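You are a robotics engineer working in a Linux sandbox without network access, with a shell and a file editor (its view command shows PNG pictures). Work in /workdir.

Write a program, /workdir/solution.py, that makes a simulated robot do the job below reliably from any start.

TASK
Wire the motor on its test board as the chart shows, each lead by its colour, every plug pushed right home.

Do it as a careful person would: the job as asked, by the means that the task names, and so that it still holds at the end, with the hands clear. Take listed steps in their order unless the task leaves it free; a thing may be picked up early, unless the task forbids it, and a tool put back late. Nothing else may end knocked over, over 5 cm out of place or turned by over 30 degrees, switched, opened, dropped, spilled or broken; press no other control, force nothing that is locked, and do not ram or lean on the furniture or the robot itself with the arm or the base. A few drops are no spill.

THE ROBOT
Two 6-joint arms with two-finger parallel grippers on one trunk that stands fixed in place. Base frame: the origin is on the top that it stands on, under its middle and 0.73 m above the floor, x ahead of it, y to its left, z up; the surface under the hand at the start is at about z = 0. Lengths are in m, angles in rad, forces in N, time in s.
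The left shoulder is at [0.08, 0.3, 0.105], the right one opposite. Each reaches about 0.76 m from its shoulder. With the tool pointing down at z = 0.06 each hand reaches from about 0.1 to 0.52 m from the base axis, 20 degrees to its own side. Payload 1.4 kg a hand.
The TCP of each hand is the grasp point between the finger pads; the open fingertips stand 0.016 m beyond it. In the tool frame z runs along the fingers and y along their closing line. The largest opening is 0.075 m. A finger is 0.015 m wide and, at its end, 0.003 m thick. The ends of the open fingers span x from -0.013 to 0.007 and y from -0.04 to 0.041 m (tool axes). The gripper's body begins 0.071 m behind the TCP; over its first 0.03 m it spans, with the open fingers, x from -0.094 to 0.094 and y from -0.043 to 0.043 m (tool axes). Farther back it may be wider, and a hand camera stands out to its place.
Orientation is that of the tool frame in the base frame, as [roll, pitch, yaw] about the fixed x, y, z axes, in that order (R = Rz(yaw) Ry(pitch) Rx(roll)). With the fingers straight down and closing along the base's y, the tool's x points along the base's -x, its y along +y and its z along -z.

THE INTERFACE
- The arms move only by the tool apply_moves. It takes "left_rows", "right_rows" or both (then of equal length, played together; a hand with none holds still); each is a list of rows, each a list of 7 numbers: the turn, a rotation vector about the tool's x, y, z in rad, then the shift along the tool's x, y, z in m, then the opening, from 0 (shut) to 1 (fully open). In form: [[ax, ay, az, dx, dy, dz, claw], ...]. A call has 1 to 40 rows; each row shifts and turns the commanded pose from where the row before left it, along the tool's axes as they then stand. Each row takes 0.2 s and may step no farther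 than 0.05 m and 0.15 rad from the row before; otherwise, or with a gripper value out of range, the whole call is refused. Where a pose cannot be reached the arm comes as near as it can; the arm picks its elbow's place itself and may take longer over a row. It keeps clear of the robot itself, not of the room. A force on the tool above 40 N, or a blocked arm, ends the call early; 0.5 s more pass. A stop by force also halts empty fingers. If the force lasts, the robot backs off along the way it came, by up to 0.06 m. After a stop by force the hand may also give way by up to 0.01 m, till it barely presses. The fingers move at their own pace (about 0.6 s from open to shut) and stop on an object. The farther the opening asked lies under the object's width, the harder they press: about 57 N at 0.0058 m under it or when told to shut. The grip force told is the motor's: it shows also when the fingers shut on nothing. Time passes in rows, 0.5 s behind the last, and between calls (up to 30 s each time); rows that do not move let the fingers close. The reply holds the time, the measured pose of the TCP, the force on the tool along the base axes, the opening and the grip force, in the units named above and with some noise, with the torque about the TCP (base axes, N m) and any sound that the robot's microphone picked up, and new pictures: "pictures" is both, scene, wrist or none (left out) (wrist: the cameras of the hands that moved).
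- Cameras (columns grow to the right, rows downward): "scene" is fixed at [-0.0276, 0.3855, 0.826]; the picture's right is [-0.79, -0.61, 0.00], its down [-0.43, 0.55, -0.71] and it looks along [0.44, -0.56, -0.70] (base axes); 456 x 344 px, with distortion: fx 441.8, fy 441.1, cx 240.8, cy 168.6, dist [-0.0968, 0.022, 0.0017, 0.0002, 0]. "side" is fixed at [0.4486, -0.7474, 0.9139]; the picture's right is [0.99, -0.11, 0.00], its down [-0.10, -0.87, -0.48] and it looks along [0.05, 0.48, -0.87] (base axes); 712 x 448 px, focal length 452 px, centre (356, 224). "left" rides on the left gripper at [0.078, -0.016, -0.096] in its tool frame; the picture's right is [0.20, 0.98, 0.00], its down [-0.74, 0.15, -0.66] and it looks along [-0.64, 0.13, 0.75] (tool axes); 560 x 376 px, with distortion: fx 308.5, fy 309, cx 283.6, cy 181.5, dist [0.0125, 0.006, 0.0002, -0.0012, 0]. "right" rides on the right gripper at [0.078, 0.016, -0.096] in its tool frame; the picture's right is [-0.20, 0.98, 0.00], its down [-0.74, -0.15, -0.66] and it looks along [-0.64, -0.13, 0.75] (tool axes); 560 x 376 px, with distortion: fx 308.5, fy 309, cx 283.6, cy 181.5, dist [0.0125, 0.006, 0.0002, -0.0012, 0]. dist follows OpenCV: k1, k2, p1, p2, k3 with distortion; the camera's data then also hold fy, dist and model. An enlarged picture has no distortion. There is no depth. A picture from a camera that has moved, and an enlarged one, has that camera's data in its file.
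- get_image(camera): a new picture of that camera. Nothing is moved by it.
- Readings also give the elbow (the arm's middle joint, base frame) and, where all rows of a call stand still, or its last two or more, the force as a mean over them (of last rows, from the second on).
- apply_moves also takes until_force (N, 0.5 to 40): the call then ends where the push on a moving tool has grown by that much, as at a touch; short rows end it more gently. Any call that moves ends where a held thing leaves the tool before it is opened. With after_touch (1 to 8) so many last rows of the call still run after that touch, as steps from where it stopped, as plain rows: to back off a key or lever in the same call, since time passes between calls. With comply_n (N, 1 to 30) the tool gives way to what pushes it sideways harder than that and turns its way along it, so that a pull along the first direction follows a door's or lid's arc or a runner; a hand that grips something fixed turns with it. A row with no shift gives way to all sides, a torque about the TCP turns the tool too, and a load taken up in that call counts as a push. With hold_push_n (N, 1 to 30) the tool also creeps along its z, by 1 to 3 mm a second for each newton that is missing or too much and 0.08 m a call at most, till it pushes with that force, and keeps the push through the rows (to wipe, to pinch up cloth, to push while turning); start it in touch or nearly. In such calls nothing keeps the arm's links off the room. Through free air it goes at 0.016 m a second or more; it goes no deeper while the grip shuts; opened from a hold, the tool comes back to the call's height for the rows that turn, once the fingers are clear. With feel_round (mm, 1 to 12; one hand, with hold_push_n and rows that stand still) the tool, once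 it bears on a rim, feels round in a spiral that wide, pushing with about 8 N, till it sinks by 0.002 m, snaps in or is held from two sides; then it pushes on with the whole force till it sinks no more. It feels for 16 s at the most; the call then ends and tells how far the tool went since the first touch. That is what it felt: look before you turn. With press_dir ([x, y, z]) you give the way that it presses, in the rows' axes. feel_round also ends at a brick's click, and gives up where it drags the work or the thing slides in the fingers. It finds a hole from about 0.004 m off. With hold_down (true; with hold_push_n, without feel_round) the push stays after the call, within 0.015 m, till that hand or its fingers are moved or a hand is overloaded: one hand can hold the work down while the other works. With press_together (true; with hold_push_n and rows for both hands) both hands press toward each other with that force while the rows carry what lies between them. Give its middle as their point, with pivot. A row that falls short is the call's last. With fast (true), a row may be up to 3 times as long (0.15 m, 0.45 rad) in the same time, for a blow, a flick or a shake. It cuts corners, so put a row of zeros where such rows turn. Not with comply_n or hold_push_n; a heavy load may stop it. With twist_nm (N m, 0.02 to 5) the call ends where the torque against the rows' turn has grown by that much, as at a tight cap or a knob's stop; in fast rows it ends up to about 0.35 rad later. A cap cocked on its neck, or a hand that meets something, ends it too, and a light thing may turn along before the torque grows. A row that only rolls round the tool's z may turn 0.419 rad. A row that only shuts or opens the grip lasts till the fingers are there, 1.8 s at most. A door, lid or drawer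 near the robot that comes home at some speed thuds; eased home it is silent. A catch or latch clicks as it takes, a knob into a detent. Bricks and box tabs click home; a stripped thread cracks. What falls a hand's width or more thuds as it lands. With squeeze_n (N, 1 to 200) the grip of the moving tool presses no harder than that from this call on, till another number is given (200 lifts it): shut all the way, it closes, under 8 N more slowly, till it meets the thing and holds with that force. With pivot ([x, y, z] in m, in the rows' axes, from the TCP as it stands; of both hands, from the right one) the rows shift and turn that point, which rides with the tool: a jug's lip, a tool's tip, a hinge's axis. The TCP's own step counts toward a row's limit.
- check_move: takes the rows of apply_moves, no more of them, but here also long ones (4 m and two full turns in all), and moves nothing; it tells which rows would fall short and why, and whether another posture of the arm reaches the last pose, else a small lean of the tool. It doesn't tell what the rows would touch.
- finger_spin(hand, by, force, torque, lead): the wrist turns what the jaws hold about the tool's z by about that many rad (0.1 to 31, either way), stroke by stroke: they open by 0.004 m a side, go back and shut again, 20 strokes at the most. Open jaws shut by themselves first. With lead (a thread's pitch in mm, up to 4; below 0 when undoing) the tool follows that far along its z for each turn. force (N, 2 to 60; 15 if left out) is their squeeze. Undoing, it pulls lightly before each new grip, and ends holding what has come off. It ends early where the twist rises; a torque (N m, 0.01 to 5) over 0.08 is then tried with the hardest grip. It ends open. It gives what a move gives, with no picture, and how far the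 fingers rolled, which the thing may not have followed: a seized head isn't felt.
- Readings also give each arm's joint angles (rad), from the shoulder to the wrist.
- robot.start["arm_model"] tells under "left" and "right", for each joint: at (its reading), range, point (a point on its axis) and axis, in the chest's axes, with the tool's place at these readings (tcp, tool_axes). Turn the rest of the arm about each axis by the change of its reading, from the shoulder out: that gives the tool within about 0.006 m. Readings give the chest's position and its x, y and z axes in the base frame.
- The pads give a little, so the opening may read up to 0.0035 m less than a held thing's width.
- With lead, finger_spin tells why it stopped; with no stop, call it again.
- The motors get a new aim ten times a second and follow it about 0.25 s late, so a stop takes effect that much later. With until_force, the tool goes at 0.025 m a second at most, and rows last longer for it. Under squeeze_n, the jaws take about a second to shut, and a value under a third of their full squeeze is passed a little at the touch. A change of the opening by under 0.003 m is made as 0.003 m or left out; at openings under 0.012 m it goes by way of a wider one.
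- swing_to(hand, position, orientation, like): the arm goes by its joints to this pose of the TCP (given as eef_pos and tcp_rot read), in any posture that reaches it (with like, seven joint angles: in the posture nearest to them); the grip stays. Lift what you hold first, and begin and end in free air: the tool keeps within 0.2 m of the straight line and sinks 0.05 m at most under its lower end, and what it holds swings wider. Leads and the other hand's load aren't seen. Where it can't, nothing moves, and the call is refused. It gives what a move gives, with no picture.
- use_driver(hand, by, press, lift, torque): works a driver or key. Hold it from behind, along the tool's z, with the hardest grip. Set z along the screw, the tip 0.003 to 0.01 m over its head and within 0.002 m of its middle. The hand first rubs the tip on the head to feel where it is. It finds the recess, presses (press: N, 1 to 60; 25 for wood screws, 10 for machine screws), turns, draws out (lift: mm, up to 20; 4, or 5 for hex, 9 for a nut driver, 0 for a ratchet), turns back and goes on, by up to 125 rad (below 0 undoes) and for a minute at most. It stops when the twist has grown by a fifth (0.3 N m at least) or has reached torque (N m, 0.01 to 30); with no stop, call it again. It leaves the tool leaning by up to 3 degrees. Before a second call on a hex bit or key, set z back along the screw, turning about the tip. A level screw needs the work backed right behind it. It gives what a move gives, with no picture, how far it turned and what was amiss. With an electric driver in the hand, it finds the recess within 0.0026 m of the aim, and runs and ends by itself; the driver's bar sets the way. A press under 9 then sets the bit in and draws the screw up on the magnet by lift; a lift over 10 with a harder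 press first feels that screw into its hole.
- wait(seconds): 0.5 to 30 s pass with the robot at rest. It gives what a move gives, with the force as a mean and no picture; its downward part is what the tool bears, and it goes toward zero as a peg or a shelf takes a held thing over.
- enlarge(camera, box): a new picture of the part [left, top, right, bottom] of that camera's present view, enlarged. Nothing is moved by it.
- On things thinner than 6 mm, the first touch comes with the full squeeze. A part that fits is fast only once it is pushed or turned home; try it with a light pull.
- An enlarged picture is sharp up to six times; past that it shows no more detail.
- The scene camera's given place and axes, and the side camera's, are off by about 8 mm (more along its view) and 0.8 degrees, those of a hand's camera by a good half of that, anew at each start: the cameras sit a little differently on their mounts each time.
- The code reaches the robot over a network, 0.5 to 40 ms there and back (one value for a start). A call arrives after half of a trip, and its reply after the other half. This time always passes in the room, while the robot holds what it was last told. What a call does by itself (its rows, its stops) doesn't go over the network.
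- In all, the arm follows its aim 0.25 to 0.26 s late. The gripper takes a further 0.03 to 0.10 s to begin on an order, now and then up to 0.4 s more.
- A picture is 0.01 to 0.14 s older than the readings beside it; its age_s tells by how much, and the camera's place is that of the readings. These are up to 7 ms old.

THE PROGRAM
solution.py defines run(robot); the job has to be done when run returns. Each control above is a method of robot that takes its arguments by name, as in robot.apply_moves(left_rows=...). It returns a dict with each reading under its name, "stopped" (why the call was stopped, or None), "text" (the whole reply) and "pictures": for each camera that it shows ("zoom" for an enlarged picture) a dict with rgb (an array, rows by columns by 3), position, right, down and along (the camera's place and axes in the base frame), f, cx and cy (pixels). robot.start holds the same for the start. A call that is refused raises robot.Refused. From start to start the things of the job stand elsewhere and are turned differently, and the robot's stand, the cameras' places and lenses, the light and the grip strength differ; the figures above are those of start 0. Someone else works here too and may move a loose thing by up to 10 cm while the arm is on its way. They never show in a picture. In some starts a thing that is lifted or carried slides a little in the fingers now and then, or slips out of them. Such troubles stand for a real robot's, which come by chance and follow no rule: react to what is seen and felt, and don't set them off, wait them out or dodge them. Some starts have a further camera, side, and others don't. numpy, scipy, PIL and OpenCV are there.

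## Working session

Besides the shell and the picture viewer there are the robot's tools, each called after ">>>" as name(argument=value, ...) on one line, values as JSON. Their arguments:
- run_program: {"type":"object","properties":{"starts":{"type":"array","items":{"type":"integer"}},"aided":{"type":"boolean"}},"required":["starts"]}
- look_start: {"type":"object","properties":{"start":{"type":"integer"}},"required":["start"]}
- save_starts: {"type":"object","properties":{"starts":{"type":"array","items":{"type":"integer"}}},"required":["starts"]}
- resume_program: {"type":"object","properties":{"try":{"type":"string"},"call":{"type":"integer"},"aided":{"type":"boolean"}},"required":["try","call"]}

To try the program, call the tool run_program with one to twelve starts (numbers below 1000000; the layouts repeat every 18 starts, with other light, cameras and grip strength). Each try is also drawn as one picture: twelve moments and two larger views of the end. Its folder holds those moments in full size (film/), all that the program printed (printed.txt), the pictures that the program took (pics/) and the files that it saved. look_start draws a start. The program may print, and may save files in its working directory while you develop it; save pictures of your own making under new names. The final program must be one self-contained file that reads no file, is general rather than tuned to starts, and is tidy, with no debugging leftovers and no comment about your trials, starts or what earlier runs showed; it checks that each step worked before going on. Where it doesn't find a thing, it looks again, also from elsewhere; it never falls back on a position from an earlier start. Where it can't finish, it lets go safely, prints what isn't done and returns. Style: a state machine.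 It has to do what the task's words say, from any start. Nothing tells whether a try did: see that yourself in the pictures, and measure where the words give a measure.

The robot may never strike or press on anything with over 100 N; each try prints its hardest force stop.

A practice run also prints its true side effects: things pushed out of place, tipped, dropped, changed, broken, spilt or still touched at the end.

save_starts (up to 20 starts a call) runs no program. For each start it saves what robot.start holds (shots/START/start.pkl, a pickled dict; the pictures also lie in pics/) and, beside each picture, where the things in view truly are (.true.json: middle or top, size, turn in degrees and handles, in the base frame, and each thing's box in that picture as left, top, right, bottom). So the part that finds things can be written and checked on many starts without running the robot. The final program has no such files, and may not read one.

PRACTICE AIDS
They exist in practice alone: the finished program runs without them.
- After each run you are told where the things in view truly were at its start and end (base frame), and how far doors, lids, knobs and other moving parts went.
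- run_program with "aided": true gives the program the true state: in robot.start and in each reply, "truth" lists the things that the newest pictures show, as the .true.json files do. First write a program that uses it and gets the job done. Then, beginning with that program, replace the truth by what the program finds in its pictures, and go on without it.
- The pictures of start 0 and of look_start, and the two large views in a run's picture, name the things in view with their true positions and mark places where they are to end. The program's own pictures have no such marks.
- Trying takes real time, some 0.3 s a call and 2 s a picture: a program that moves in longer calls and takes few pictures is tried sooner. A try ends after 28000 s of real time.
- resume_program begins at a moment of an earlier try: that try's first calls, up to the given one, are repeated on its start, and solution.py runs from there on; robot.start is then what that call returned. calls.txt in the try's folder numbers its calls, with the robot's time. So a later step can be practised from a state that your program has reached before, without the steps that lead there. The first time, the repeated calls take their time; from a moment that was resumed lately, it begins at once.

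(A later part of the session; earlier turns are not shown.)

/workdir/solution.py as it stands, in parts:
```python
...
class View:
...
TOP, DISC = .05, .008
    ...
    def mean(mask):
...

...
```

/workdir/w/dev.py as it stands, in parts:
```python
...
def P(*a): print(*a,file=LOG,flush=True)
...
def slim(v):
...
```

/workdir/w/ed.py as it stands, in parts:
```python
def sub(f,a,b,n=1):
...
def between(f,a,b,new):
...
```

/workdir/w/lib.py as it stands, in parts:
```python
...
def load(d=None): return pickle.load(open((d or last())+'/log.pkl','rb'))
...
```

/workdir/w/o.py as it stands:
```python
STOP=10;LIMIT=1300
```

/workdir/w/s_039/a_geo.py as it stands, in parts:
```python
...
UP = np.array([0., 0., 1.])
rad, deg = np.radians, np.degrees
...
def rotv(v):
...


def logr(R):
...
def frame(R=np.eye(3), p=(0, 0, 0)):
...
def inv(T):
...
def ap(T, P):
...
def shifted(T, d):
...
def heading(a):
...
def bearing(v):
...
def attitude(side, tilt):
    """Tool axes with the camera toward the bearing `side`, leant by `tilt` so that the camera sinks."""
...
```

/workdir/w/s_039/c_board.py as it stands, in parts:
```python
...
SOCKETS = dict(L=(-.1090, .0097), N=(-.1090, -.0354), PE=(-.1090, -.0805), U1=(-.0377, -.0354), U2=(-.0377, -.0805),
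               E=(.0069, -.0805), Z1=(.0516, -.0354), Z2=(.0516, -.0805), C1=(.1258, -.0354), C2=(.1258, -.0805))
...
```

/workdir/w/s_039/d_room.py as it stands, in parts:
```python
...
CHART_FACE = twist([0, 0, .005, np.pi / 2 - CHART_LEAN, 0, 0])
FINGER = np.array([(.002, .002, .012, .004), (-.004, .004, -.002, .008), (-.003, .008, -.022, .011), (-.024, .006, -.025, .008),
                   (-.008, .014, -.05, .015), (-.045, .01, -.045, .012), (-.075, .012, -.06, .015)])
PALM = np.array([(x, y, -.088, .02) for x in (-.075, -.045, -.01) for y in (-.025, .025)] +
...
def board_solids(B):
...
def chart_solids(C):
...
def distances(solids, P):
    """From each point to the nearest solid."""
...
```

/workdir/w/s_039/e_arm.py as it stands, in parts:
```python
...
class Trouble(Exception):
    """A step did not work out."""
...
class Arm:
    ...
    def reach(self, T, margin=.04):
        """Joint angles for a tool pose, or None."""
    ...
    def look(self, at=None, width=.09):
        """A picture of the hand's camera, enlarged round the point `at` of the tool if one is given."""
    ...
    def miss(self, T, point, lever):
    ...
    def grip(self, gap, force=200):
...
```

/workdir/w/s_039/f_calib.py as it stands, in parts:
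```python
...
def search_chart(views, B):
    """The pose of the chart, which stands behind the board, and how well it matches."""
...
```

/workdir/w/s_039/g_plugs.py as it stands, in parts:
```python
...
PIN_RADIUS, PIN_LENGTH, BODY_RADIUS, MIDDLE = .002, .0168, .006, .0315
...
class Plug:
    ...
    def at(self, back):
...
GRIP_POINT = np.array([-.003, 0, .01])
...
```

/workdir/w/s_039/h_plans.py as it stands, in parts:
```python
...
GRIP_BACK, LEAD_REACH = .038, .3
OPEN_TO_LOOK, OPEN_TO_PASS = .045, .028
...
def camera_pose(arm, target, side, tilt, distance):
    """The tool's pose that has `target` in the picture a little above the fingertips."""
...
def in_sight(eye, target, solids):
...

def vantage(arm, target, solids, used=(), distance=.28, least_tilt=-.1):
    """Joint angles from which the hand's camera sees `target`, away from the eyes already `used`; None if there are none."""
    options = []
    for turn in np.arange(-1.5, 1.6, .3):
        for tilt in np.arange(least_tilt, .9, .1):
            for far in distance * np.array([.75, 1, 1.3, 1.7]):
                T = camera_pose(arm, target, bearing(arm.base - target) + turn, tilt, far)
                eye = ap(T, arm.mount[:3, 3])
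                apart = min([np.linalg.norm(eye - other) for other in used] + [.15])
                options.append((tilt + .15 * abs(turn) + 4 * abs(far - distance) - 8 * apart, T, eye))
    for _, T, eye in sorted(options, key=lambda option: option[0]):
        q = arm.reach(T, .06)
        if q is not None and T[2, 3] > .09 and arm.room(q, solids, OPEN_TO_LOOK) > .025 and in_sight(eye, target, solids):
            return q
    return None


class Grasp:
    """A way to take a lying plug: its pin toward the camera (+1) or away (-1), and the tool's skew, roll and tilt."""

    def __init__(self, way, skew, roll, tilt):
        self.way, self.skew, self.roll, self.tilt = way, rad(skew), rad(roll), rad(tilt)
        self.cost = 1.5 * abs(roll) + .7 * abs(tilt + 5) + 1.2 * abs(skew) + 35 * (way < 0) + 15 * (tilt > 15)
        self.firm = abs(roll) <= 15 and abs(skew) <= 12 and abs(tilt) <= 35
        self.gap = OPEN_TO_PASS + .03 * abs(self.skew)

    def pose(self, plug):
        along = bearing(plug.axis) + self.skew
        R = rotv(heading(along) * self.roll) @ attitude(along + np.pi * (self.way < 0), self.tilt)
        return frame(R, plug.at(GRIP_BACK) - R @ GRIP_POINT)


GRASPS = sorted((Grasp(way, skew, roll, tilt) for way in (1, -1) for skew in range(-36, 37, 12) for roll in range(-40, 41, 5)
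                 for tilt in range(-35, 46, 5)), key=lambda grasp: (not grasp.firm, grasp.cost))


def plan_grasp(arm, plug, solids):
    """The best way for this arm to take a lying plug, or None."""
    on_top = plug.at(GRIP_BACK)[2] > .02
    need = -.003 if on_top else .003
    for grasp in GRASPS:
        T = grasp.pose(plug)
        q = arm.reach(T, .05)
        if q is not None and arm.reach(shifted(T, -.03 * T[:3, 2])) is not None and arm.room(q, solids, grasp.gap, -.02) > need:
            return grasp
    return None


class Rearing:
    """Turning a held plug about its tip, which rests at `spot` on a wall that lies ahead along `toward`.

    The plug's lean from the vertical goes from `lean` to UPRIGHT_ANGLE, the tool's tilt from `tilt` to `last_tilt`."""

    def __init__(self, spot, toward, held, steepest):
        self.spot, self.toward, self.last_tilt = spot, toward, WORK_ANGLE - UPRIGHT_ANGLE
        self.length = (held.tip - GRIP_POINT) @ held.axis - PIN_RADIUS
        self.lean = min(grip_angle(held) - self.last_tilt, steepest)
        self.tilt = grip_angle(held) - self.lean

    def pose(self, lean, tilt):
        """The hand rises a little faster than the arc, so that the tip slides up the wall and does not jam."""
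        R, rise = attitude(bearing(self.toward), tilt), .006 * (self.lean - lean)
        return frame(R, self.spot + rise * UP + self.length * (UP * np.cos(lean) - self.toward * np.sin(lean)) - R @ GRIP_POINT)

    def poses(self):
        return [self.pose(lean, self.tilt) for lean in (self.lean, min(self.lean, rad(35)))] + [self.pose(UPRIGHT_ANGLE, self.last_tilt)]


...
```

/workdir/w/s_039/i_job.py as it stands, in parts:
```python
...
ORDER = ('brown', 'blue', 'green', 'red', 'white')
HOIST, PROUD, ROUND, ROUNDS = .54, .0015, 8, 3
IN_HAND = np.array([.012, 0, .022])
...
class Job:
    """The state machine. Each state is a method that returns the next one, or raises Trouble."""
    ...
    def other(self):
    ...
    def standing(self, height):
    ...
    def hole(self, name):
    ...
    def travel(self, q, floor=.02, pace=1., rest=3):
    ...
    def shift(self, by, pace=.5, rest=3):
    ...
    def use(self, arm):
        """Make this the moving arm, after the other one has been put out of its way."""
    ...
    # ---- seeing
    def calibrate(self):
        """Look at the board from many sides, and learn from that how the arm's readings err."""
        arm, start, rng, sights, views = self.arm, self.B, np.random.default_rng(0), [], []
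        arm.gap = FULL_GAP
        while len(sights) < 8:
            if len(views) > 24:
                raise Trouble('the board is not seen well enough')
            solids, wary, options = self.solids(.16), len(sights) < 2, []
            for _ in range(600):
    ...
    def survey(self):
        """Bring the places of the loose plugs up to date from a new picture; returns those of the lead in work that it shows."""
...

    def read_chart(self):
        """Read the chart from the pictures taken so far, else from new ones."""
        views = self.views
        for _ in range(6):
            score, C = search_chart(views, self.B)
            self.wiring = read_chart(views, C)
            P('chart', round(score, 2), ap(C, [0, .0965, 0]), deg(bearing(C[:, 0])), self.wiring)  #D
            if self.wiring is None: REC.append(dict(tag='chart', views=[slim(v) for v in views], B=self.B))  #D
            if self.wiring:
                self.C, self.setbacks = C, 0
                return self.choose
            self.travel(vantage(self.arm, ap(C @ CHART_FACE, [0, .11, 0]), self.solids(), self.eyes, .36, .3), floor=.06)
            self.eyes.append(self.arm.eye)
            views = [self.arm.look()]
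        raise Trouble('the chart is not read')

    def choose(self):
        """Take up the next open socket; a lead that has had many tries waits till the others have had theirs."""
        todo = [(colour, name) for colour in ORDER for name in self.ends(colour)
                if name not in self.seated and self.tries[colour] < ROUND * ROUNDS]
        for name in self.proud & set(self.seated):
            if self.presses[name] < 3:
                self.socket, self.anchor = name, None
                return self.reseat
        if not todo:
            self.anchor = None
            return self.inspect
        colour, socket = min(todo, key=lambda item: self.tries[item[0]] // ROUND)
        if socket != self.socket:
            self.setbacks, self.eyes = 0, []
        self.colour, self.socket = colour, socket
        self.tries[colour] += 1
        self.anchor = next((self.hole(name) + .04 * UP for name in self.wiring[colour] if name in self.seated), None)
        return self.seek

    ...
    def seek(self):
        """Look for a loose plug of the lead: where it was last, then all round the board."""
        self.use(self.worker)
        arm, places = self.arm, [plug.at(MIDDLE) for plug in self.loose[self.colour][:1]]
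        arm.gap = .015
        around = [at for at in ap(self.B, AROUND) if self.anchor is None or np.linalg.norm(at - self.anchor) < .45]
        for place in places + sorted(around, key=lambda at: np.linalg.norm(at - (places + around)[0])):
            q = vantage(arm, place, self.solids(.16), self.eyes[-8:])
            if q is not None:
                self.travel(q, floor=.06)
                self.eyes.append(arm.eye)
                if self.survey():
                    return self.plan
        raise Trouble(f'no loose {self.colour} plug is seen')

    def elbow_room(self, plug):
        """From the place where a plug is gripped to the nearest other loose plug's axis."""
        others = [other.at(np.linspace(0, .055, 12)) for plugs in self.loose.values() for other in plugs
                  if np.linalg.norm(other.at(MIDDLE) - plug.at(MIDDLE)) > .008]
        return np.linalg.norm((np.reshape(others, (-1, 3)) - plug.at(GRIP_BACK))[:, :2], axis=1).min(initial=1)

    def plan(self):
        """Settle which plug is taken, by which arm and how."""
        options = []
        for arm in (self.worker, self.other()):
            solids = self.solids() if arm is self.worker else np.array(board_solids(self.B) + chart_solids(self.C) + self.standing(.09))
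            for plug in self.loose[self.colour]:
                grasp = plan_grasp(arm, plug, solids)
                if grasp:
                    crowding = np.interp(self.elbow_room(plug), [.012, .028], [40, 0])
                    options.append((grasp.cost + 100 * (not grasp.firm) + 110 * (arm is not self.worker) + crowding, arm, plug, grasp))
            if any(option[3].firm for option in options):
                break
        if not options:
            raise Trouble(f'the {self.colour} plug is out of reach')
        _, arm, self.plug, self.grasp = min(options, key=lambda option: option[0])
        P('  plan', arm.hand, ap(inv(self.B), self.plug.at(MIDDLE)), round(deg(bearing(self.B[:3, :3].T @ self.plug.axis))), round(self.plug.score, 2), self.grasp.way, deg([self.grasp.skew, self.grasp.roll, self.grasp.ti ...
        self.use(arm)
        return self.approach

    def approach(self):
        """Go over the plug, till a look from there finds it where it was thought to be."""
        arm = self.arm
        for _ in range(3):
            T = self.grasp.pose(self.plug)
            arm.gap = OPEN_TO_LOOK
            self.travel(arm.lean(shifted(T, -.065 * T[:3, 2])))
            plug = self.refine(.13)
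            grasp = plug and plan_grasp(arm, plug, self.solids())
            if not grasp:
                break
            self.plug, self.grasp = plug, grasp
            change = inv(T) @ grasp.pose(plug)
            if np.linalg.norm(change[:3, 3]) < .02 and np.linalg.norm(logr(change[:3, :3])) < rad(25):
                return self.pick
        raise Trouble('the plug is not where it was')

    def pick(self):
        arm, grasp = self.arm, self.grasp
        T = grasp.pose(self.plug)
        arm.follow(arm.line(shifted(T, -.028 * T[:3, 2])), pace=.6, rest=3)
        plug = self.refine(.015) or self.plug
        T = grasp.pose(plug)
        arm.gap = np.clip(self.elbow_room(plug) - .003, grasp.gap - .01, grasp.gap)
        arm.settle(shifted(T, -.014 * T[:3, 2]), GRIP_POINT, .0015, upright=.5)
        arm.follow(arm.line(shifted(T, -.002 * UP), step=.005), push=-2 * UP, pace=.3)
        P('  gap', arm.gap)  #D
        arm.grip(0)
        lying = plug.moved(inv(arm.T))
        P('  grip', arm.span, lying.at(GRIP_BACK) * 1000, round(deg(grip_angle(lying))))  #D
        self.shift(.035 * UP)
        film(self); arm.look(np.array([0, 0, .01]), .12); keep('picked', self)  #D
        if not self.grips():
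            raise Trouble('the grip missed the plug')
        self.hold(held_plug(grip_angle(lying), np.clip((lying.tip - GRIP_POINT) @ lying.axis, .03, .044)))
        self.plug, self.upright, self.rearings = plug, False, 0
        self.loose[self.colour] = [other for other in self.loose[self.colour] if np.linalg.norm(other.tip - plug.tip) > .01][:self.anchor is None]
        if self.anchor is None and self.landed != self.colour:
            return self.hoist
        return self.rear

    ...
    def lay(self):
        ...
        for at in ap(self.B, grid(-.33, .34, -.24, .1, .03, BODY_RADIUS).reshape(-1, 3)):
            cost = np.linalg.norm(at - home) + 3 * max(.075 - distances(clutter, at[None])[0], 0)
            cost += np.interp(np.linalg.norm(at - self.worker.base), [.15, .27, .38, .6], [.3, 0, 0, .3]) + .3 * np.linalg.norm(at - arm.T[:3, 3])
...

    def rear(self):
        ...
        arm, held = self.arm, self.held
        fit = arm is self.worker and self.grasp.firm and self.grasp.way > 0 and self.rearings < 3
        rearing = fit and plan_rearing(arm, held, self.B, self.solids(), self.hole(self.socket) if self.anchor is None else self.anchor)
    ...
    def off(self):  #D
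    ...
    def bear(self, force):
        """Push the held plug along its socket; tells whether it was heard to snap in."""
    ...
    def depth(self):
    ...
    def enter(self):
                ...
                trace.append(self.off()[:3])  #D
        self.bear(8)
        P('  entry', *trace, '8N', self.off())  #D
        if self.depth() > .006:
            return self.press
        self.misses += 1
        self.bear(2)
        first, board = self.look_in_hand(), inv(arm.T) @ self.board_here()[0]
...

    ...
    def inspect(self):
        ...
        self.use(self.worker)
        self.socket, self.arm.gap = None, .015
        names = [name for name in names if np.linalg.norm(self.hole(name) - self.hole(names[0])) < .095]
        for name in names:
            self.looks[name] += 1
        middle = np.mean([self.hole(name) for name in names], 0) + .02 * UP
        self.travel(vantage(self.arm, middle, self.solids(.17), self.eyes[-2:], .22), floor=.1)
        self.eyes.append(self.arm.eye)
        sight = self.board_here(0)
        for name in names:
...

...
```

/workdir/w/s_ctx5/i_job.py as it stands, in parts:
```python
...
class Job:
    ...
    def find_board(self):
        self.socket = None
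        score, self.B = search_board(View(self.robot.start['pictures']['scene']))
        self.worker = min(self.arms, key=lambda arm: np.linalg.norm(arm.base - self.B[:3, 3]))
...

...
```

```bash
cd /workdir; cat > w/e.py <<'E'
exec(open('/workdir/w/ed.py').read())
H='s/h_plans.py';J='s/i_job.py'
sub('s/d_room.py',"(-.045, .01, -.045, .012), (-.075, .012, -.06, .015)])","(-.034, .008, -.035, .009), (-.045, .01, -.045, .012), (-.075, .012, -.06, .015)])")
between(H,'def vantage(','class Grasp:','''def vantage(arm, target, solids, used=(), distance=.28, best_tilt=-.1):
    """Joint angles from which the hand's camera sees `target`, away from the eyes already `used`; None if there are none."""
    options = []
    for turn in np.arange(-1.8, 1.9, .3):
        for tilt in np.arange(-.5, 1., .1):
            for far in distance * np.array([.75, 1, 1.3, 1.7]):
                T = camera_pose(arm, target, bearing(arm.base - target) + turn, tilt, far)
                eye = ap(T, arm.mount[:3, 3])
                apart = min([np.linalg.norm(eye - other) for other in used] + [.15])
                options.append((abs(tilt - best_tilt) + .15 * abs(turn) + 4 * abs(far - distance) - 8 * apart, T, eye))
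    for _, T, eye in sorted(options, key=lambda option: option[0]):
        q = arm.reach(T, .06)
        if q is not None and T[2, 3] > .09 and arm.room(q, solids, OPEN_TO_LOOK) > .025 and in_sight(eye, target, solids):
            return q
    return None


''')
between(H,'class Grasp:','class Rearing:','''class Grasp:
    """A way to take a lying plug: its pin toward the camera (+1) or away (-1), and the tool's skew, roll and tilt."""

    def __init__(self, way, skew, roll, tilt):
        self.way, self.skew, self.roll, self.tilt = way, rad(skew), rad(roll), rad(tilt)
        self.square = abs(roll) <= 15 and abs(skew) <= 12 and abs(tilt) <= 35
        self.cost = 1.5 * abs(roll) + .7 * abs(tilt + 5) + 1.2 * abs(skew) + 35 * (way < 0) + 15 * (tilt > 15) + 70 * (not self.square)
        self.gap = OPEN_TO_PASS + .03 * abs(self.skew)

    def pose(self, plug):
        along = bearing(plug.axis) + self.skew
        R = rotv(heading(along) * self.roll) @ attitude(along + np.pi * (self.way < 0), self.tilt)
        return frame(R, plug.at(GRIP_BACK) - R @ GRIP_POINT)


GRASPS = sorted((Grasp(way, skew, roll, tilt) for way in (1, -1) for skew in range(-36, 37, 12) for roll in range(-40, 41, 5)
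                 for tilt in range(-35, 46, 5)), key=lambda grasp: grasp.cost)


def plan_grasp(arm, plug, solids, failed=()):
    """The best way for this arm to take a lying plug, unlike the tool poses that have `failed`, and its cost; or None."""
    least, enough = (-.003, 0) if plug.at(GRIP_BACK)[2] > .02 else (.002, .009)
    best = (None, np.inf)
    for grasp in GRASPS:
        if grasp.cost >= best[1]:
            break
        T = grasp.pose(plug)
        q = arm.reach(T, .05)
        if q is not None and arm.reach(shifted(T, -.03 * T[:3, 2])) is not None:
            room = arm.room(q, solids, grasp.gap, -.02)
            alike = sum(np.linalg.norm(D[:3, 3]) < .02 and np.linalg.norm(logr(D[:3, :3])) < rad(20) for D in (inv(T) @ F for F in failed))
            if room > least:
                best = min(best, (grasp, grasp.cost + 12000 * max(enough - room, 0) + 30 * alike), key=lambda option: option[1])
    return best


''')
sub(J,"self.grasp.firm","self.grasp.square")
between(J,'    def read_chart(self):','    def choose(','''    def read_chart(self):
        """Find the chart in the pictures taken so far, and look at it till its lines are plain."""
        self.C, views = search_chart(self.views, self.B)[1], []
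        self.arm.gap = .015
        for across in (0, -.08, .08, 0, -.08, .08):
            self.travel(vantage(self.arm, ap(self.C @ CHART_FACE, [across, .15, .02]), self.solids(), self.eyes, .38, .5), floor=.06)
            self.eyes.append(self.arm.eye)
            views.append(self.arm.look())
            score, self.C = search_chart(self.views + views, self.B)
            self.wiring = read_chart(views[-3:], self.C) or read_chart(self.views + views, self.C)
            P('chart', round(score, 2), ap(self.C, [0, .0965, 0]), deg(bearing(self.C[:, 0])), self.wiring, read_chart(views, self.C) is not None)  #D
            REC.append(dict(tag='chart', views=[slim(v) for v in views], B=self.B))  #D
            if self.wiring:
                self.setbacks = 0
                return self.choose
        raise Trouble('the chart is not read')

''')
between(J,'    def plan(self):','    def approach(','''    def plan(self):
        """Settle which plug is taken, by which arm and how."""
        options = []
        for arm in (self.worker, self.other()):
            solids = self.solids() if arm is self.worker else np.array(board_solids(self.B) + chart_solids(self.C) + self.standing(.09))
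            for plug in self.loose[self.colour]:
                grasp, cost = plan_grasp(arm, plug, solids, self.failed)
                cost += np.interp(self.elbow_room(plug), [.012, .028], [40, 0]) + np.interp(plug.score, [1.2, 1.5], [60, 0])
                options += [(cost + 110 * (arm is not self.worker), arm, plug, grasp)] if grasp else []
            if any(option[0] < 130 for option in options):
                break
        if not options:
            raise Trouble(f'the {self.colour} plug is out of reach')
        _, arm, self.plug, self.grasp = min(options, key=lambda option: option[0])
        P('  plan', arm.hand, ap(inv(self.B), self.plug.at(MIDDLE)), round(deg(bearing(self.B[:3, :3].T @ self.plug.axis))), round(self.plug.score, 2), self.grasp.way, deg([self.grasp.skew, self.grasp.roll, self.grasp.tilt]), round(_))  #D
        self.use(arm)
        return self.approach

''')
sub(J,"grasp = plug and plan_grasp(arm, plug, self.solids())","grasp = plug and plan_grasp(arm, plug, self.solids(), self.failed)[0]")
sub(J,'''        P('  gap', arm.gap)  #D
        arm.grip(0)
''','''        P('  gap', arm.gap, arm.miss(T, GRIP_POINT, 0)[:3] * 1000)  #D
        self.failed.append(T)
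        if arm.miss(T, GRIP_POINT, 0)[2] < -.0075:
            self.shift(.035 * UP)
            raise Trouble('the fingers do not get down to the plug')
        arm.grip(0)
''')
sub(J,"        self.plug, self.upright, self.rearings = plug, False, 0","        self.plug, self.upright, self.rearings, self.failed = plug, False, 0, []")
sub(J,"self.setbacks, self.eyes = 0, []\n        self.colour","self.setbacks, self.eyes, self.failed = 0, [], []\n        self.colour")
between(J,"        for place in places + sorted(around","    def elbow_room(",'''        doubtful = []
        for place in places + sorted(around, key=lambda at: np.linalg.norm(at - (places + around)[0])):
            for distance in (.28, .18):
                q = vantage(arm, place, self.solids(.16), self.eyes[-8:], distance)
                if q is None:
                    break
                self.travel(q, floor=.06)
                self.eyes.append(arm.eye)
                seen = self.survey()
                if not seen:
                    break
                if seen[0].score > SURE:
                    return self.plan
                doubtful, place = doubtful + seen[:1] * (distance < .2), seen[0].at(MIDDLE)
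        if not doubtful:
            raise Trouble(f'no loose {self.colour} plug is seen')
        self.loose[self.colour] = [max(doubtful, key=lambda plug: plug.score)]
        return self.plan

''')
sub(J,"HOIST, PROUD, ROUND, ROUNDS = .54, .0015, 8, 3","HOIST, PROUD, SURE, ROUND, ROUNDS = .54, .0015, 1.48, 8, 3")
sub(J,"""        self.bear(8)
        P('  entry', *trace, '8N', self.off())  #D
        if self.depth() > .006:""","""        self.bear(8)
        trace.append(self.off()[:3])  #D
        if .0025 < self.depth() < .0065:
            self.bear(13)
        P('  entry', *trace, 'N', self.off())  #D
        if self.depth() > .0065:""")
sub(J,"cost = np.linalg.norm(at - home) + 3 * max(.075 - distances(clutter, at[None])[0], 0)","cost = np.linalg.norm(at - home) + 3 * max(.075 - distances(clutter, at[None])[0], 0) + max(ap(inv(self.B), at)[1], 0)")
E
python3 w/e.py; cat > w/t18.py <<'E'
exec(open('w/lib.py').read())
L=pickle.load(open('w/layouts.pkl','rb'))
class Rb:pass
for s in range(18):
    rb=Rb();rb.start=pickle.load(open(f'shots/{s}/start.pkl','rb'));j=Job(rb);j.B,j.C=L[s]
    j.arm=j.worker=min(j.arms,key=lambda a:np.linalg.norm(a.base-j.B[:3,3]));o=j.other();o.read=np.array([np.sign(o.base[1])*.6,-.55,.35,1,0,0]);row=[];t=time.time()
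    for a in (0,-.08,.08):
        tg=ap(j.C @ CHART_FACE, [a, .15, .02]);q=vantage(j.arm,tg,j.solids(),[],.38,.5)
        row.append(None if q is None else (ap(inv(j.B)@j.arm.pose(q),j.arm.mount[:3,3])*100).round().tolist())
    j.seated=dict.fromkeys(SOCKETS,'red')
    row.append([n for n in SOCKETS if vantage(j.arm,j.hole(n)+.02*UP,j.solids(.17),[],.22) is None])
    print(s,row,round(time.time()-t,1))
E
python3 w/t18.py
```

```text
0 [[-9.0, -11.0, 35.0], [-12.0, -12.0, 35.0], [-6.0, -9.0, 35.0], []] 1.0
1 [[-9.0, -7.0, 35.0], [-12.0, -7.0, 35.0], [-6.0, -6.0, 35.0], ['PE', 'U1', 'U2']] 1.5
2 [[-11.0, -7.0, 35.0], [-13.0, -7.0, 35.0], [-8.0, -6.0, 35.0], ['PE']] 1.3
3 [[-8.0, -12.0, 35.0], [-11.0, -12.0, 35.0], [-5.0, -11.0, 35.0], []] 1.0
4 [[-9.0, -10.0, 35.0], [-11.0, -11.0, 35.0], [-6.0, -9.0, 35.0], []] 1.2
5 [[-6.0, -11.0, 35.0], [-9.0, -10.0, 35.0], [-3.0, -11.0, 35.0], []] 1.0
6 [[5.0, -6.0, 35.0], [1.0, -4.0, 35.0], [9.0, -7.0, 35.0], ['Z1', 'Z2', 'C1', 'C2']] 1.6
7 [[-7.0, -9.0, 35.0], [-10.0, -8.0, 35.0], [-4.0, -8.0, 35.0], []] 1.0
8 [[-11.0, -4.0, 35.0], [-14.0, -5.0, 35.0], [-7.0, -4.0, 31.0], []] 1.1
9 [[-10.0, -6.0, 35.0], [-13.0, -6.0, 35.0], [-6.0, -5.0, 35.0], []] 1.1
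10 [[-9.0, -4.0, 35.0], [-12.0, -5.0, 35.0], [-5.0, -2.0, 35.0], ['N', 'PE', 'U1', 'U2']] 1.7
11 [[-12.0, -10.0, 31.0], [-14.0, -10.0, 31.0], [-9.0, -8.0, 35.0], ['N', 'PE', 'U1', 'U2']] 1.7
12 [[-9.0, -7.0, 31.0], [-12.0, -7.0, 35.0], [-5.0, -5.0, 31.0], []] 1.1
13 [[-11.0, -7.0, 35.0], [-14.0, -9.0, 35.0], [-7.0, -5.0, 35.0], []] 1.1
14 [[-9.0, -9.0, 35.0], [-11.0, -12.0, 31.0], [-7.0, -7.0, 35.0], ['N', 'PE', 'U1', 'U2']] 1.7
15 [[-13.0, -6.0, 35.0], [-16.0, -6.0, 35.0], [-9.0, -5.0, 35.0], []] 1.1
16 [[-12.0, -6.0, 35.0], [-15.0, -9.0, 35.0], [-8.0, -3.0, 35.0], []] 1.6
17 [[-9.0, -4.0, 35.0], [-13.0, -7.0, 31.0], [-5.0, -1.0, 35.0], ['N', 'PE', 'U1', 'U2', 'E']] 1.8
```

```bash
cd /workdir; cat > w/e.py <<'E'
exec(open('/workdir/w/ed.py').read())
H='s/h_plans.py';J='s/i_job.py'
sub(H,"def vantage(arm, target, solids, used=(), distance=.28, best_tilt=-.1):","def vantage(arm, target, solids, screens, used, distance, best_tilt):")
sub(H,"in_sight(eye, target, solids):\n            return q","in_sight(eye, target, screens):\n            return q")
sub(J,"    def calibrate(self):",'''    def face(self, target, distance, best_tilt=-.1):
        """Bring the hand's camera where it sees a place, from elsewhere than lately; tells whether that could be done."""
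        self.arm.gap = .015
        q = vantage(self.arm, target, self.solids(.16), self.solids(TOP), self.eyes[-6:], distance, best_tilt)
        if q is not None:
            self.travel(q, floor=.06)
            self.eyes.append(self.arm.eye)
        return q is not None

    def calibrate(self):''')
sub(J,'''        self.arm.gap = .015
        for across in (0, -.08, .08, 0, -.08, .08):
            self.travel(vantage(self.arm, ap(self.C @ CHART_FACE, [across, .15, .02]), self.solids(), self.eyes, .38, .5), floor=.06)
            self.eyes.append(self.arm.eye)
''','''        for across in (0, -.08, .08, 0, -.08, .08):
            self.face(ap(self.C @ CHART_FACE, [across, .15, .02]), .38, .5)
''')
sub(J,'''                q = vantage(arm, place, self.solids(.16), self.eyes[-8:], distance)
                if q is None:
                    break
                self.travel(q, floor=.06)
                self.eyes.append(arm.eye)
                seen = self.survey()
''','''                seen = self.face(place, distance) and self.survey()
''')
sub(J,'''        arm, places = self.arm, [plug.at(MIDDLE) for plug in self.loose[self.colour][:1]]
        arm.gap = .015
''','''        places = [plug.at(MIDDLE) for plug in self.loose[self.colour][:1]]
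''')
sub(J,"        self.socket, self.arm.gap = None, .015\n","        self.socket = None\n")
sub(J,'''        middle = np.mean([self.hole(name) for name in names], 0) + .02 * UP
        self.travel(vantage(self.arm, middle, self.solids(.17), self.eyes[-2:], .22), floor=.1)
        self.eyes.append(self.arm.eye)
''','''        self.face(np.mean([self.hole(name) for name in names], 0) + .02 * UP, .22, .1)
''')
sub('w/t18.py',"j.solids(),[],.38,.5","j.solids(),j.solids(),[],.38,.5");sub('w/t18.py',"j.solids(.17),[],.22","j.solids(.16),j.solids(TOP),[],.22,.1")
E
python3 w/e.py; python3 w/t18.py | sed 's/.*\], \[/[/' | tr '\n' ' '; echo "STOP=25;LIMIT=2600" > w/o.py; bash w/mk.sh w/o.py; python3 -m py_compile solution.py
```

```text
[]] 1.3 ['PE', 'U1']] 1.2 ['PE']] 0.9 []] 0.6 []] 0.7 []] 0.6 ['C1']] 0.8 []] 0.6 []] 0.8 []] 0.7 ['N', 'PE', 'U1', 'U2']] 1.3 ['N', 'PE', 'U1', 'U2']] 1.3 []] 0.6 []] 0.7 ['N', 'PE', 'U1', 'U2']] 1.3 []] 0.7 []] 0.7 ['N', 'PE', 'U1', 'U2', 'E']] 1.5 
```

>>> run_program(starts=[13,1,2,3,4,5,7,8,10,11,12,14])

```text
start 13: the program ran to its end; ended at 2975 s after 2551 calls; force stops 0; side effects: none; picture: runs/040_start13/film.png
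truly, at the start (base frame, m): brown lead middle [0.406, -0.268, 0.002]; brown plug middle [0.396, -0.154, 0.006], turned 2.0 degrees; brown plug middle [0.432, -0.157, 0.006], turned -2.0 degrees; blue lead middle [0.194, -0.201, 0.003]; blue plug middle [0.134, -0.103, 0.006], turned 23.0 degrees; blue plug middle [0.167, -0.09, 0.006], turned 21.0 degrees; green lead middle [0.532, -0.261, 0.002]; green plug middle [0.486, -0.156, 0.006], turned 21.0 degrees; green plug middle [0.52, -0.147, 0.006], turned 17.0 degrees; red lead middle [0.359, -0.196, 0.002]; red plug middle [0.343, -0.082, 0.006], turned 62.0 degrees; red plug middle [0.379, -0.083, 0.006], turned 173.0 degrees; white lead middle [0.239, -0.214, 0.003]; white plug middle [0.227, -0.1, 0.006], turned 1.0 degrees; white plug middle [0.262, -0.102, 0.006], turned -3.0 degrees; motor test board middle [0.292, 0.136, 0.048], turned -90.0 degrees
truly, at the end (base frame, m): brown lead middle [0.265, 0.195, 0.094]; brown plug middle [0.257, 0.173, 0.061], turned -43.0 degrees; brown plug middle [0.303, 0.244, 0.061], turned 96.0 degrees; blue lead middle [0.219, 0.155, 0.088]; blue plug middle [0.258, 0.244, 0.061], turned -69.0 degrees; blue plug middle [0.212, 0.174, 0.061], turned 49.0 degrees; green lead middle [0.26, 0.174, 0.082]; green plug middle [0.212, 0.129, 0.061], turned 19.0 degrees; green plug middle [0.213, 0.245, 0.061], turned 155.0 degrees; red lead middle [0.211, 0.021, 0.08]; red plug middle [0.256, 0.01, 0.061], turned 102.0 degrees; red plug middle [0.257, 0.084, 0.061], turned 21.0 degrees; white lead middle [0.244, 0.0, 0.072]; white plug middle [0.211, 0.011, 0.061], turned 137.0 degrees; white plug middle [0.212, 0.085, 0.061], turned 93.0 degrees; motor test board middle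 [0.292, 0.136, 0.048], turned -90.0 degrees

start 1: the program ran to its end; ended at 2732 s after 2513 calls; force stops 0; side effects: none; picture: runs/040_start1/film.png
truly, at the start (base frame, m): brown lead middle [0.427, -0.263, 0.002]; brown plug middle [0.396, -0.152, 0.006], turned 12.0 degrees; brown plug middle [0.432, -0.148, 0.006], turned 8.0 degrees; blue lead middle [0.162, -0.236, 0.002]; blue plug middle [0.108, -0.134, 0.006], turned 21.0 degrees; blue plug middle [0.142, -0.123, 0.006], turned 21.0 degrees; green lead middle [0.484, -0.232, 0.002]; green plug middle [0.468, -0.118, 0.006], turned 5.0 degrees; green plug middle [0.504, -0.119, 0.006], turned 1.0 degrees; red lead middle [0.308, -0.181, 0.003]; red plug middle [0.319, -0.073, 0.006], turned 160.0 degrees; red plug middle [0.351, -0.07, 0.006], turned 162.0 degrees; white lead middle [0.265, -0.186, 0.003]; white plug middle [0.201, -0.089, 0.006], turned -153.0 degrees; white plug middle [0.234, -0.077, 0.006], turned -158.0 degrees; motor test board middle [0.282, 0.168, 0.048], turned -87.0 degrees
truly, at the end (base frame, m): brown lead middle [0.314, 0.229, 0.069]; brown plug middle [0.286, 0.276, 0.061], turned 142.0 degrees; brown plug middle [0.245, 0.203, 0.061], turned -100.0 degrees; blue lead middle [0.272, 0.227, 0.089]; blue plug middle [0.2, 0.2, 0.061], turned -163.0 degrees; blue plug middle [0.24, 0.274, 0.061], turned 130.0 degrees; green lead middle [0.143, 0.391, 0.013]; green plug middle [0.203, 0.356, 0.008], turned -3.0 degrees; green plug middle [0.211, 0.434, 0.006], turned 39.0 degrees; red lead middle [0.296, 0.056, 0.088]; red plug middle [0.254, 0.04, 0.061], turned 113.0 degrees; red plug middle [0.25, 0.114, 0.061], turned 108.0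 degrees; white lead middle [0.227, 0.027, 0.102]; white plug middle [0.209, 0.038, 0.061], turned -49.0 degrees; white plug middle [0.205, 0.112, 0.061], turned 176.0 degrees; motor test board middle [0.282, 0.168, 0.048], turned -87.0 degrees
Not done: the green lead is not plugged into PE.
Not done: the green lead is not plugged into E.

start 2: the program ran to its end; ended at 2670 s after 2369 calls; force stops 0; side effects: tb red lead a is still touched; tb red lead is still touched; picture: runs/040_start2/film.png
truly, at the start (base frame, m): brown lead middle [0.399, -0.294, 0.002]; brown plug middle [0.405, -0.181, 0.006], turned -6.0 degrees; brown plug middle [0.418, -0.183, 0.006], turned 173.0 degrees; blue lead middle [0.151, -0.247, 0.002]; blue plug middle [0.144, -0.132, 0.006], turned -3.0 degrees; blue plug middle [0.18, -0.135, 0.006], turned -3.0 degrees; green lead middle [0.482, -0.227, 0.002]; green plug middle [0.485, -0.115, 0.006], turned 164.0 degrees; green plug middle [0.52, -0.116, 0.006], turned 165.0 degrees; red lead middle [0.381, -0.189, 0.004]; red plug middle [0.371, -0.085, 0.006], turned 11.0 degrees; red plug middle [0.406, -0.076, 0.006], turned -162.0 degrees; white lead middle [0.34, -0.169, 0.002]; white plug middle [0.279, -0.072, 0.006], turned 29.0 degrees; white plug middle [0.312, -0.058, 0.006], turned 26.0 degrees; wiring chart middle [0.539, 0.192, 0.133], turned -90.0 degrees
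truly, at the end (base frame, m): brown lead middle [0.309, 0.216, 0.107]; brown plug middle [0.264, 0.273, 0.061], turned 139.0 degrees; brown plug middle [0.229, 0.197, 0.061], turned 97.0 degrees; blue lead middle [0.261, 0.209, 0.107]; blue plug middle [0.219, 0.267, 0.061], turned 123.0 degrees; green lead middle [0.303, 0.463, 0.014]; green plug middle [0.25, 0.502, 0.007], turned 80.0 degrees; green plug middle [0.258, 0.551, 0.006], turned 81.0 degrees; red lead middle [0.254, 0.085, 0.114]; red plug middle [0.238, 0.112, 0.109], turned 52.0 degrees; red plug middle [0.252, 0.035, 0.061], turned 55.0 degrees; white lead middle [0.195, 0.047, 0.06]; white plug middle [0.197, 0.102, 0.061], turned 96.0 degrees; white plug middle [0.207, 0.029, 0.061], turned 103.0 degrees; motor test board middle [0.269, 0.165, 0.048], turned -82.0 degrees; wiring chart middle [0.539, 0.192, 0.133], turned -90.0 degrees

start 3: the program ran to its end; ended at 1033 s after 1043 calls; force stops 0; side effects: none; picture: runs/040_start3/film.png
truly, at the start (base frame, m): brown lead middle [0.682, -0.305, 0.002]; brown plug middle [0.583, -0.247, 0.006], turned 57.0 degrees; brown plug middle [0.605, -0.219, 0.006], turned 53.0 degrees; blue lead middle [0.467, -0.528, 0.002]; blue plug middle [0.389, -0.444, 0.006], turned 36.0 degrees; blue plug middle [0.419, -0.424, 0.006], turned 36.0 degrees; green lead middle [0.712, -0.261, 0.002]; green plug middle [0.622, -0.189, 0.006], turned 48.0 degrees; green plug middle [0.649, -0.165, 0.006], turned 44.0 degrees; red lead middle [0.619, -0.363, 0.002]; red plug middle [0.528, -0.294, 0.006], turned 115.0 degrees; red plug middle [0.554, -0.269, 0.006], turned -142.0 degrees; white lead middle [0.585, -0.438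, 0.002]; white plug middle [0.499, -0.362, 0.006], turned 45.0 degrees; white plug middle [0.527, -0.339, 0.006], turned 41.0 degrees; motor test board middle [0.353, -0.158, 0.048], turned -48.0 degrees
truly, at the end (base frame, m): brown lead middle [0.355, -0.089, 0.109]; brown plug middle [0.288, -0.071, 0.061], turned -154.0 degrees; brown plug middle [0.302, -0.154, 0.061], turned -150.0 degrees; blue lead middle [0.301, -0.104, 0.094]; blue plug middle [0.254, -0.101, 0.061], turned -139.0 degrees; blue plug middle [0.268, -0.184, 0.061], turned -102.0 degrees; green lead middle [0.299, -0.14, 0.108]; green plug middle [0.221, -0.132, 0.061], turned -177.0 degrees; green plug middle [0.298, -0.217, 0.061], turned 143.0 degrees; red lead middle [0.425, -0.207, 0.08]; red plug middle [0.411, -0.275, 0.061], turned -160.0 degrees; red plug middle [0.361, -0.22, 0.061], turned 118.0 degrees; white lead middle [0.403, -0.237, 0.097]; white plug middle [0.377, -0.305, 0.061], turned 164.0 degrees; white plug middle [0.328, -0.25, 0.061], turned 145.0 degrees; motor test board middle [0.353, -0.158, 0.048], turned -48.0 degrees

start 4: the simulator could not run this start; take another

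start 5: the program ran to its end; ended at 825 s after 744 calls; force stops 0; side effects: tb board is still touched; tb brown lead a is still touched; tb brown lead is still touched; tb blue lead is still touched; picture: runs/040_start5/film.png
truly, at the start (base frame, m): brown lead middle [0.663, -0.293, 0.002]; brown plug middle [0.568, -0.229, 0.006], turned 53.0 degrees; brown plug middle [0.593, -0.202, 0.006], turned 49.0 degrees; blue lead middle [0.491, -0.441, 0.002]; blue plug middle [0.401, -0.371, 0.006], turned 45.0 degrees; blue plug middle [0.427, -0.346, 0.006], turned 45.0 degrees; green lead middle [0.701, -0.246, 0.002]; green plug middle [0.609, -0.177, 0.006], turned 50.0 degrees; green plug middle [0.635, -0.152, 0.006], turned 46.0 degrees; red lead middle [0.626, -0.357, 0.002]; red plug middle [0.534, -0.29, 0.006], turned 108.0 degrees; red plug middle [0.559, -0.264, 0.006], turned -141.0 degrees; white lead middle [0.578, -0.399, 0.002]; white plug middle [0.48, -0.339, 0.006], turned 55.0 degrees; white plug middle [0.503, -0.311, 0.006], turned 51.0 degrees; motor test board middle [0.335, -0.139, 0.048], turned -46.0 degrees
truly, at the end (base frame, m): brown lead middle [0.198, 0.001, 0.116]; brown plug middle [0.21, -0.041, 0.062], turned -142.0 degrees; brown plug middle [0.23, -0.121, 0.063], turned 43.0 degrees; blue lead middle [0.192, -0.102, 0.076]; blue plug middle [0.18, -0.077, 0.061], turned -156.0 degrees; blue plug middle [0.202, -0.158, 0.061], turned -16.0 degrees; green lead middle [0.247, 0.03, 0.021]; green plug middle [0.171, 0.02, 0.008], turned 170.0 degrees; green plug middle [0.174, 0.064, 0.008], turned -68.0 degrees; red lead middle [0.626, -0.357, 0.002]; red plug middle [0.534, -0.29, 0.006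], turned 108.0 degrees; red plug middle [0.559, -0.264, 0.006], turned -141.0 degrees; white lead middle [0.578, -0.399, 0.002]; white plug middle [0.48, -0.339, 0.006], turned 55.0 degrees; white plug middle [0.503, -0.311, 0.006], turned 51.0 degrees; motor test board middle [0.283, -0.124, 0.048], turned -43.0 degrees

start 7: the program ran to its end; ended at 1364 s after 1386 calls; force stops 0; side effects: none; picture: runs/040_start7/film.png
truly, at the start (base frame, m): brown lead middle [0.664, -0.321, 0.002]; brown plug middle [0.579, -0.244, 0.006], turned 45.0 degrees; brown plug middle [0.607, -0.221, 0.006], turned 41.0 degrees; blue lead middle [0.433, -0.546, 0.002]; blue plug middle [0.366, -0.452, 0.006], turned 29.0 degrees; blue plug middle [0.399, -0.436, 0.006], turned 29.0 degrees; green lead middle [0.767, -0.276, 0.002]; green plug middle [0.672, -0.211, 0.006], turned 53.0 degrees; green plug middle [0.696, -0.185, 0.006], turned 49.0 degrees; red lead middle [0.638, -0.369, 0.002]; red plug middle [0.543, -0.304, 0.006], turned 110.0 degrees; red plug middle [0.568, -0.278, 0.006], turned -139.0 degrees; white lead middle [0.541, -0.443, 0.002]; white plug middle [0.447, -0.377, 0.006], turned 52.0 degrees; white plug middle [0.472, -0.351, 0.006], turned 48.0 degrees; wiring chart middle [0.501, 0.07, 0.133], turned -49.0 degrees
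truly, at the end (base frame, m): brown lead middle [0.343, -0.08, 0.103]; brown plug middle [0.274, -0.06, 0.061], turned -149.0 degrees; brown plug middle [0.287, -0.143, 0.061], turned 177.0 degrees; blue lead middle [0.3, -0.103, 0.096]; blue plug middle [0.252, -0.173, 0.061], turned -102.0 degrees; blue plug middle [0.24, -0.09, 0.061], turned -166.0 degrees; green lead middle [0.267, -0.112, 0.11]; green plug middle [0.206, -0.119, 0.061], turned -172.0 degrees; green plug middle [0.281, -0.207, 0.061], turned -85.0 degrees; red lead middle [0.387, -0.278, 0.074]; red plug middle [0.345, -0.211, 0.061], turned -136.0 degrees; red plug middle [0.393, -0.267, 0.061], turned 170.0 degrees; white lead middle [0.369, -0.221, 0.098]; white plug middle [0.359, -0.296, 0.061], turned -174.0 degrees; white plug middle [0.311, -0.24, 0.061], turned -170.0 degrees; motor test board middle [0.337, -0.149, 0.048], turned -49.0 degrees

start 8: the simulator could not run this start; take another

start 10: the simulator could not run this start; take another

start 11: the program ran to its end; ended at 2896 s after 2608 calls; force stops 0; side effects: tb green lead b is still touched; tb green lead is still touched; picture: runs/040_start11/film.png
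truly, at the start (base frame, m): brown lead middle [0.416, -0.27, 0.002]; brown plug middle [0.389, -0.158, 0.006], turned 10.0 degrees; brown plug middle [0.425, -0.156, 0.006], turned 6.0 degrees; blue lead middle [0.233, -0.16, 0.002]; blue plug middle [0.213, -0.048, 0.006], turned 5.0 degrees; blue plug middle [0.248, -0.045, 0.006], turned 5.0 degrees; green lead middle [0.564, -0.196, 0.002]; green plug middle [0.507, -0.096, 0.006], turned 26.0 degrees; green plug middle [0.541, -0.084, 0.006], turned 22.0 degrees; red lead middle [0.344, -0.164, 0.004]; red plug middle [0.375, -0.052, 0.006], turned -29.0 degrees; red plug middle [0.407, -0.07, 0.006], turned -30.0 degrees; white lead middle [0.32, -0.272, 0.002]; white plug middle [0.261, -0.174, 0.006], turned 26.0 degrees; white plug middle [0.294, -0.16, 0.006], turned 23.0 degrees; wiring chart middle [0.526, 0.219, 0.133], turned -93.0 degrees
truly, at the end (base frame, m): brown lead middle [0.279, 0.244, 0.086]; brown plug middle [0.264, 0.285, 0.061], turned 157.0 degrees; brown plug middle [0.227, 0.21, 0.061], turned -89.0 degrees; blue lead middle [0.257, 0.249, 0.082]; blue plug middle [0.182, 0.205, 0.061], turned 22.0 degrees; blue plug middle [0.22, 0.281, 0.061], turned 130.0 degrees; green lead middle [0.221, 0.459, 0.059]; green plug middle [0.251, 0.546, 0.006], turned -108.0 degrees; green plug middle [0.169, 0.36, 0.089], turned 85.0 degrees; red lead middle [0.29, 0.09, 0.072]; red plug middle [0.244, 0.048, 0.061], turned 142.0 degrees; red plug middle [0.236, 0.122, 0.061], turned 60.0 degrees; white lead middle [0.246, 0.069, 0.089]; white plug middle [0.199, 0.043, 0.061], turned 118.0 degrees; white plug middle [0.191, 0.117, 0.061], turned 140.0 degrees; motor test board middle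 [0.265, 0.177, 0.048], turned -84.0 degrees

start 12: the program ran to its end; ended at 2901 s after 2605 calls; force stops 2, the hardest at 43 N; side effects: none; picture: runs/040_start12/film.png
truly, at the start (base frame, m): brown lead middle [0.376, -0.208, 0.003]; brown plug middle [0.357, -0.094, 0.006], turned 179.0 degrees; brown plug middle [0.393, -0.096, 0.006], turned -179.0 degrees; blue lead middle [0.274, -0.248, 0.004]; blue plug middle [0.193, -0.166, 0.006], turned -170.0 degrees; blue plug middle [0.223, -0.145, 0.006], turned -146.0 degrees; green lead middle [0.554, -0.283, 0.002]; green plug middle [0.586, -0.173, 0.006], turned -19.0 degrees; green plug middle [0.618, -0.188, 0.006], turned -23.0 degrees; red lead middle [0.422, -0.297, 0.002]; red plug middle [0.363, -0.198, 0.006], turned 18.0 degrees; red plug middle [0.411, -0.182, 0.006], turned -168.0 degrees; white lead middle [0.256, -0.279, 0.004]; white plug middle [0.276, -0.166, 0.006], turned 146.0 degrees; white plug middle [0.311, -0.178, 0.006], turned 160.0 degrees; motor test board middle [0.341, 0.121, 0.048], turned -92.0 degrees
truly, at the end (base frame, m): brown lead middle [0.259, 0.068, 0.077]; brown plug middle [0.339, -0.002, 0.026], turned 155.0 degrees; brown plug middle [0.303, 0.189, 0.071], turned 163.0 degrees; blue lead middle [0.365, 0.314, 0.034]; blue plug middle [0.339, 0.422, 0.006], turned -107.0 degrees; blue plug middle [0.376, 0.2, 0.025], turned 158.0 degrees; green lead middle [0.308, 0.375, 0.01]; green plug middle [0.295, 0.374, 0.006], turned -85.0 degrees; green plug middle [0.438, 0.348, 0.007], turned 77.0 degrees; red lead middle [0.27, -0.168, 0.018]; red plug middle [0.344, -0.111, 0.006], turned -2.0 degrees; red plug middle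 [0.289, -0.041, 0.006], turned -15.0 degrees; white lead middle [0.28, -0.137, 0.015]; white plug middle [0.314, -0.137, 0.008], turned 21.0 degrees; white plug middle [0.197, -0.11, 0.008], turned 22.0 degrees; motor test board middle [0.332, 0.148, 0.048], turned -99.0 degrees

start 14: the program ran to its end; ended at 2666 s after 2310 calls; force stops 0; side effects: tb green lead a is still touched; tb green lead is still touched; picture: runs/040_start14/film.png
truly, at the start (base frame, m): brown lead middle [0.418, -0.198, 0.002]; brown plug middle [0.401, -0.086, 0.006], turned 3.0 degrees; brown plug middle [0.436, -0.083, 0.006], turned 0.0 degrees; blue lead middle [0.219, -0.167, 0.003]; blue plug middle [0.186, -0.066, 0.006], turned 26.0 degrees; blue plug middle [0.219, -0.05, 0.006], turned 20.0 degrees; green lead middle [0.498, -0.212, 0.002]; green plug middle [0.505, -0.098, 0.006], turned -7.0 degrees; green plug middle [0.541, -0.106, 0.006], turned -11.0 degrees; red lead middle [0.359, -0.281, 0.002]; red plug middle [0.33, -0.167, 0.006], turned 12.0 degrees; red plug middle [0.351, -0.172, 0.006], turned -170.0 degrees; white lead middle [0.255, -0.283, 0.002]; white plug middle [0.24, -0.169, 0.006], turned -1.0 degrees; white plug middle [0.276, -0.17, 0.006], turned 0.0 degrees; wiring chart middle [0.545, 0.192, 0.133], turned -92.0 degrees
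truly, at the end (base frame, m): brown lead middle [0.329, 0.223, 0.093]; brown plug middle [0.29, 0.276, 0.061], turned 117.0 degrees; brown plug middle [0.24, 0.21, 0.061], turned 160.0 degrees; blue lead middle [0.274, 0.239, 0.095]; blue plug middle [0.246, 0.28, 0.061], turned -149.0 degrees; blue plug middle [0.195, 0.213, 0.061], turned 55.0 degrees; green lead middle [0.165, 0.356, 0.028]; green plug middle [0.125, 0.3, 0.042], turned 58.0 degrees; green plug middle [0.129, 0.421, 0.006], turned -38.0 degrees; red lead middle [0.256, 0.079, 0.086]; red plug middle [0.226, 0.047, 0.062], turned 105.0 degrees; red plug middle [0.232, 0.121, 0.061], turned 115.0 degrees; white lead middle [0.215, 0.033, 0.097]; white plug middle [0.181, 0.051, 0.061], turned 121.0 degrees; white plug middle [0.187, 0.125, 0.061], turned 120.0 degrees; motor test board middle [0.271, 0.17, 0.048], turned -95.0 degrees
```

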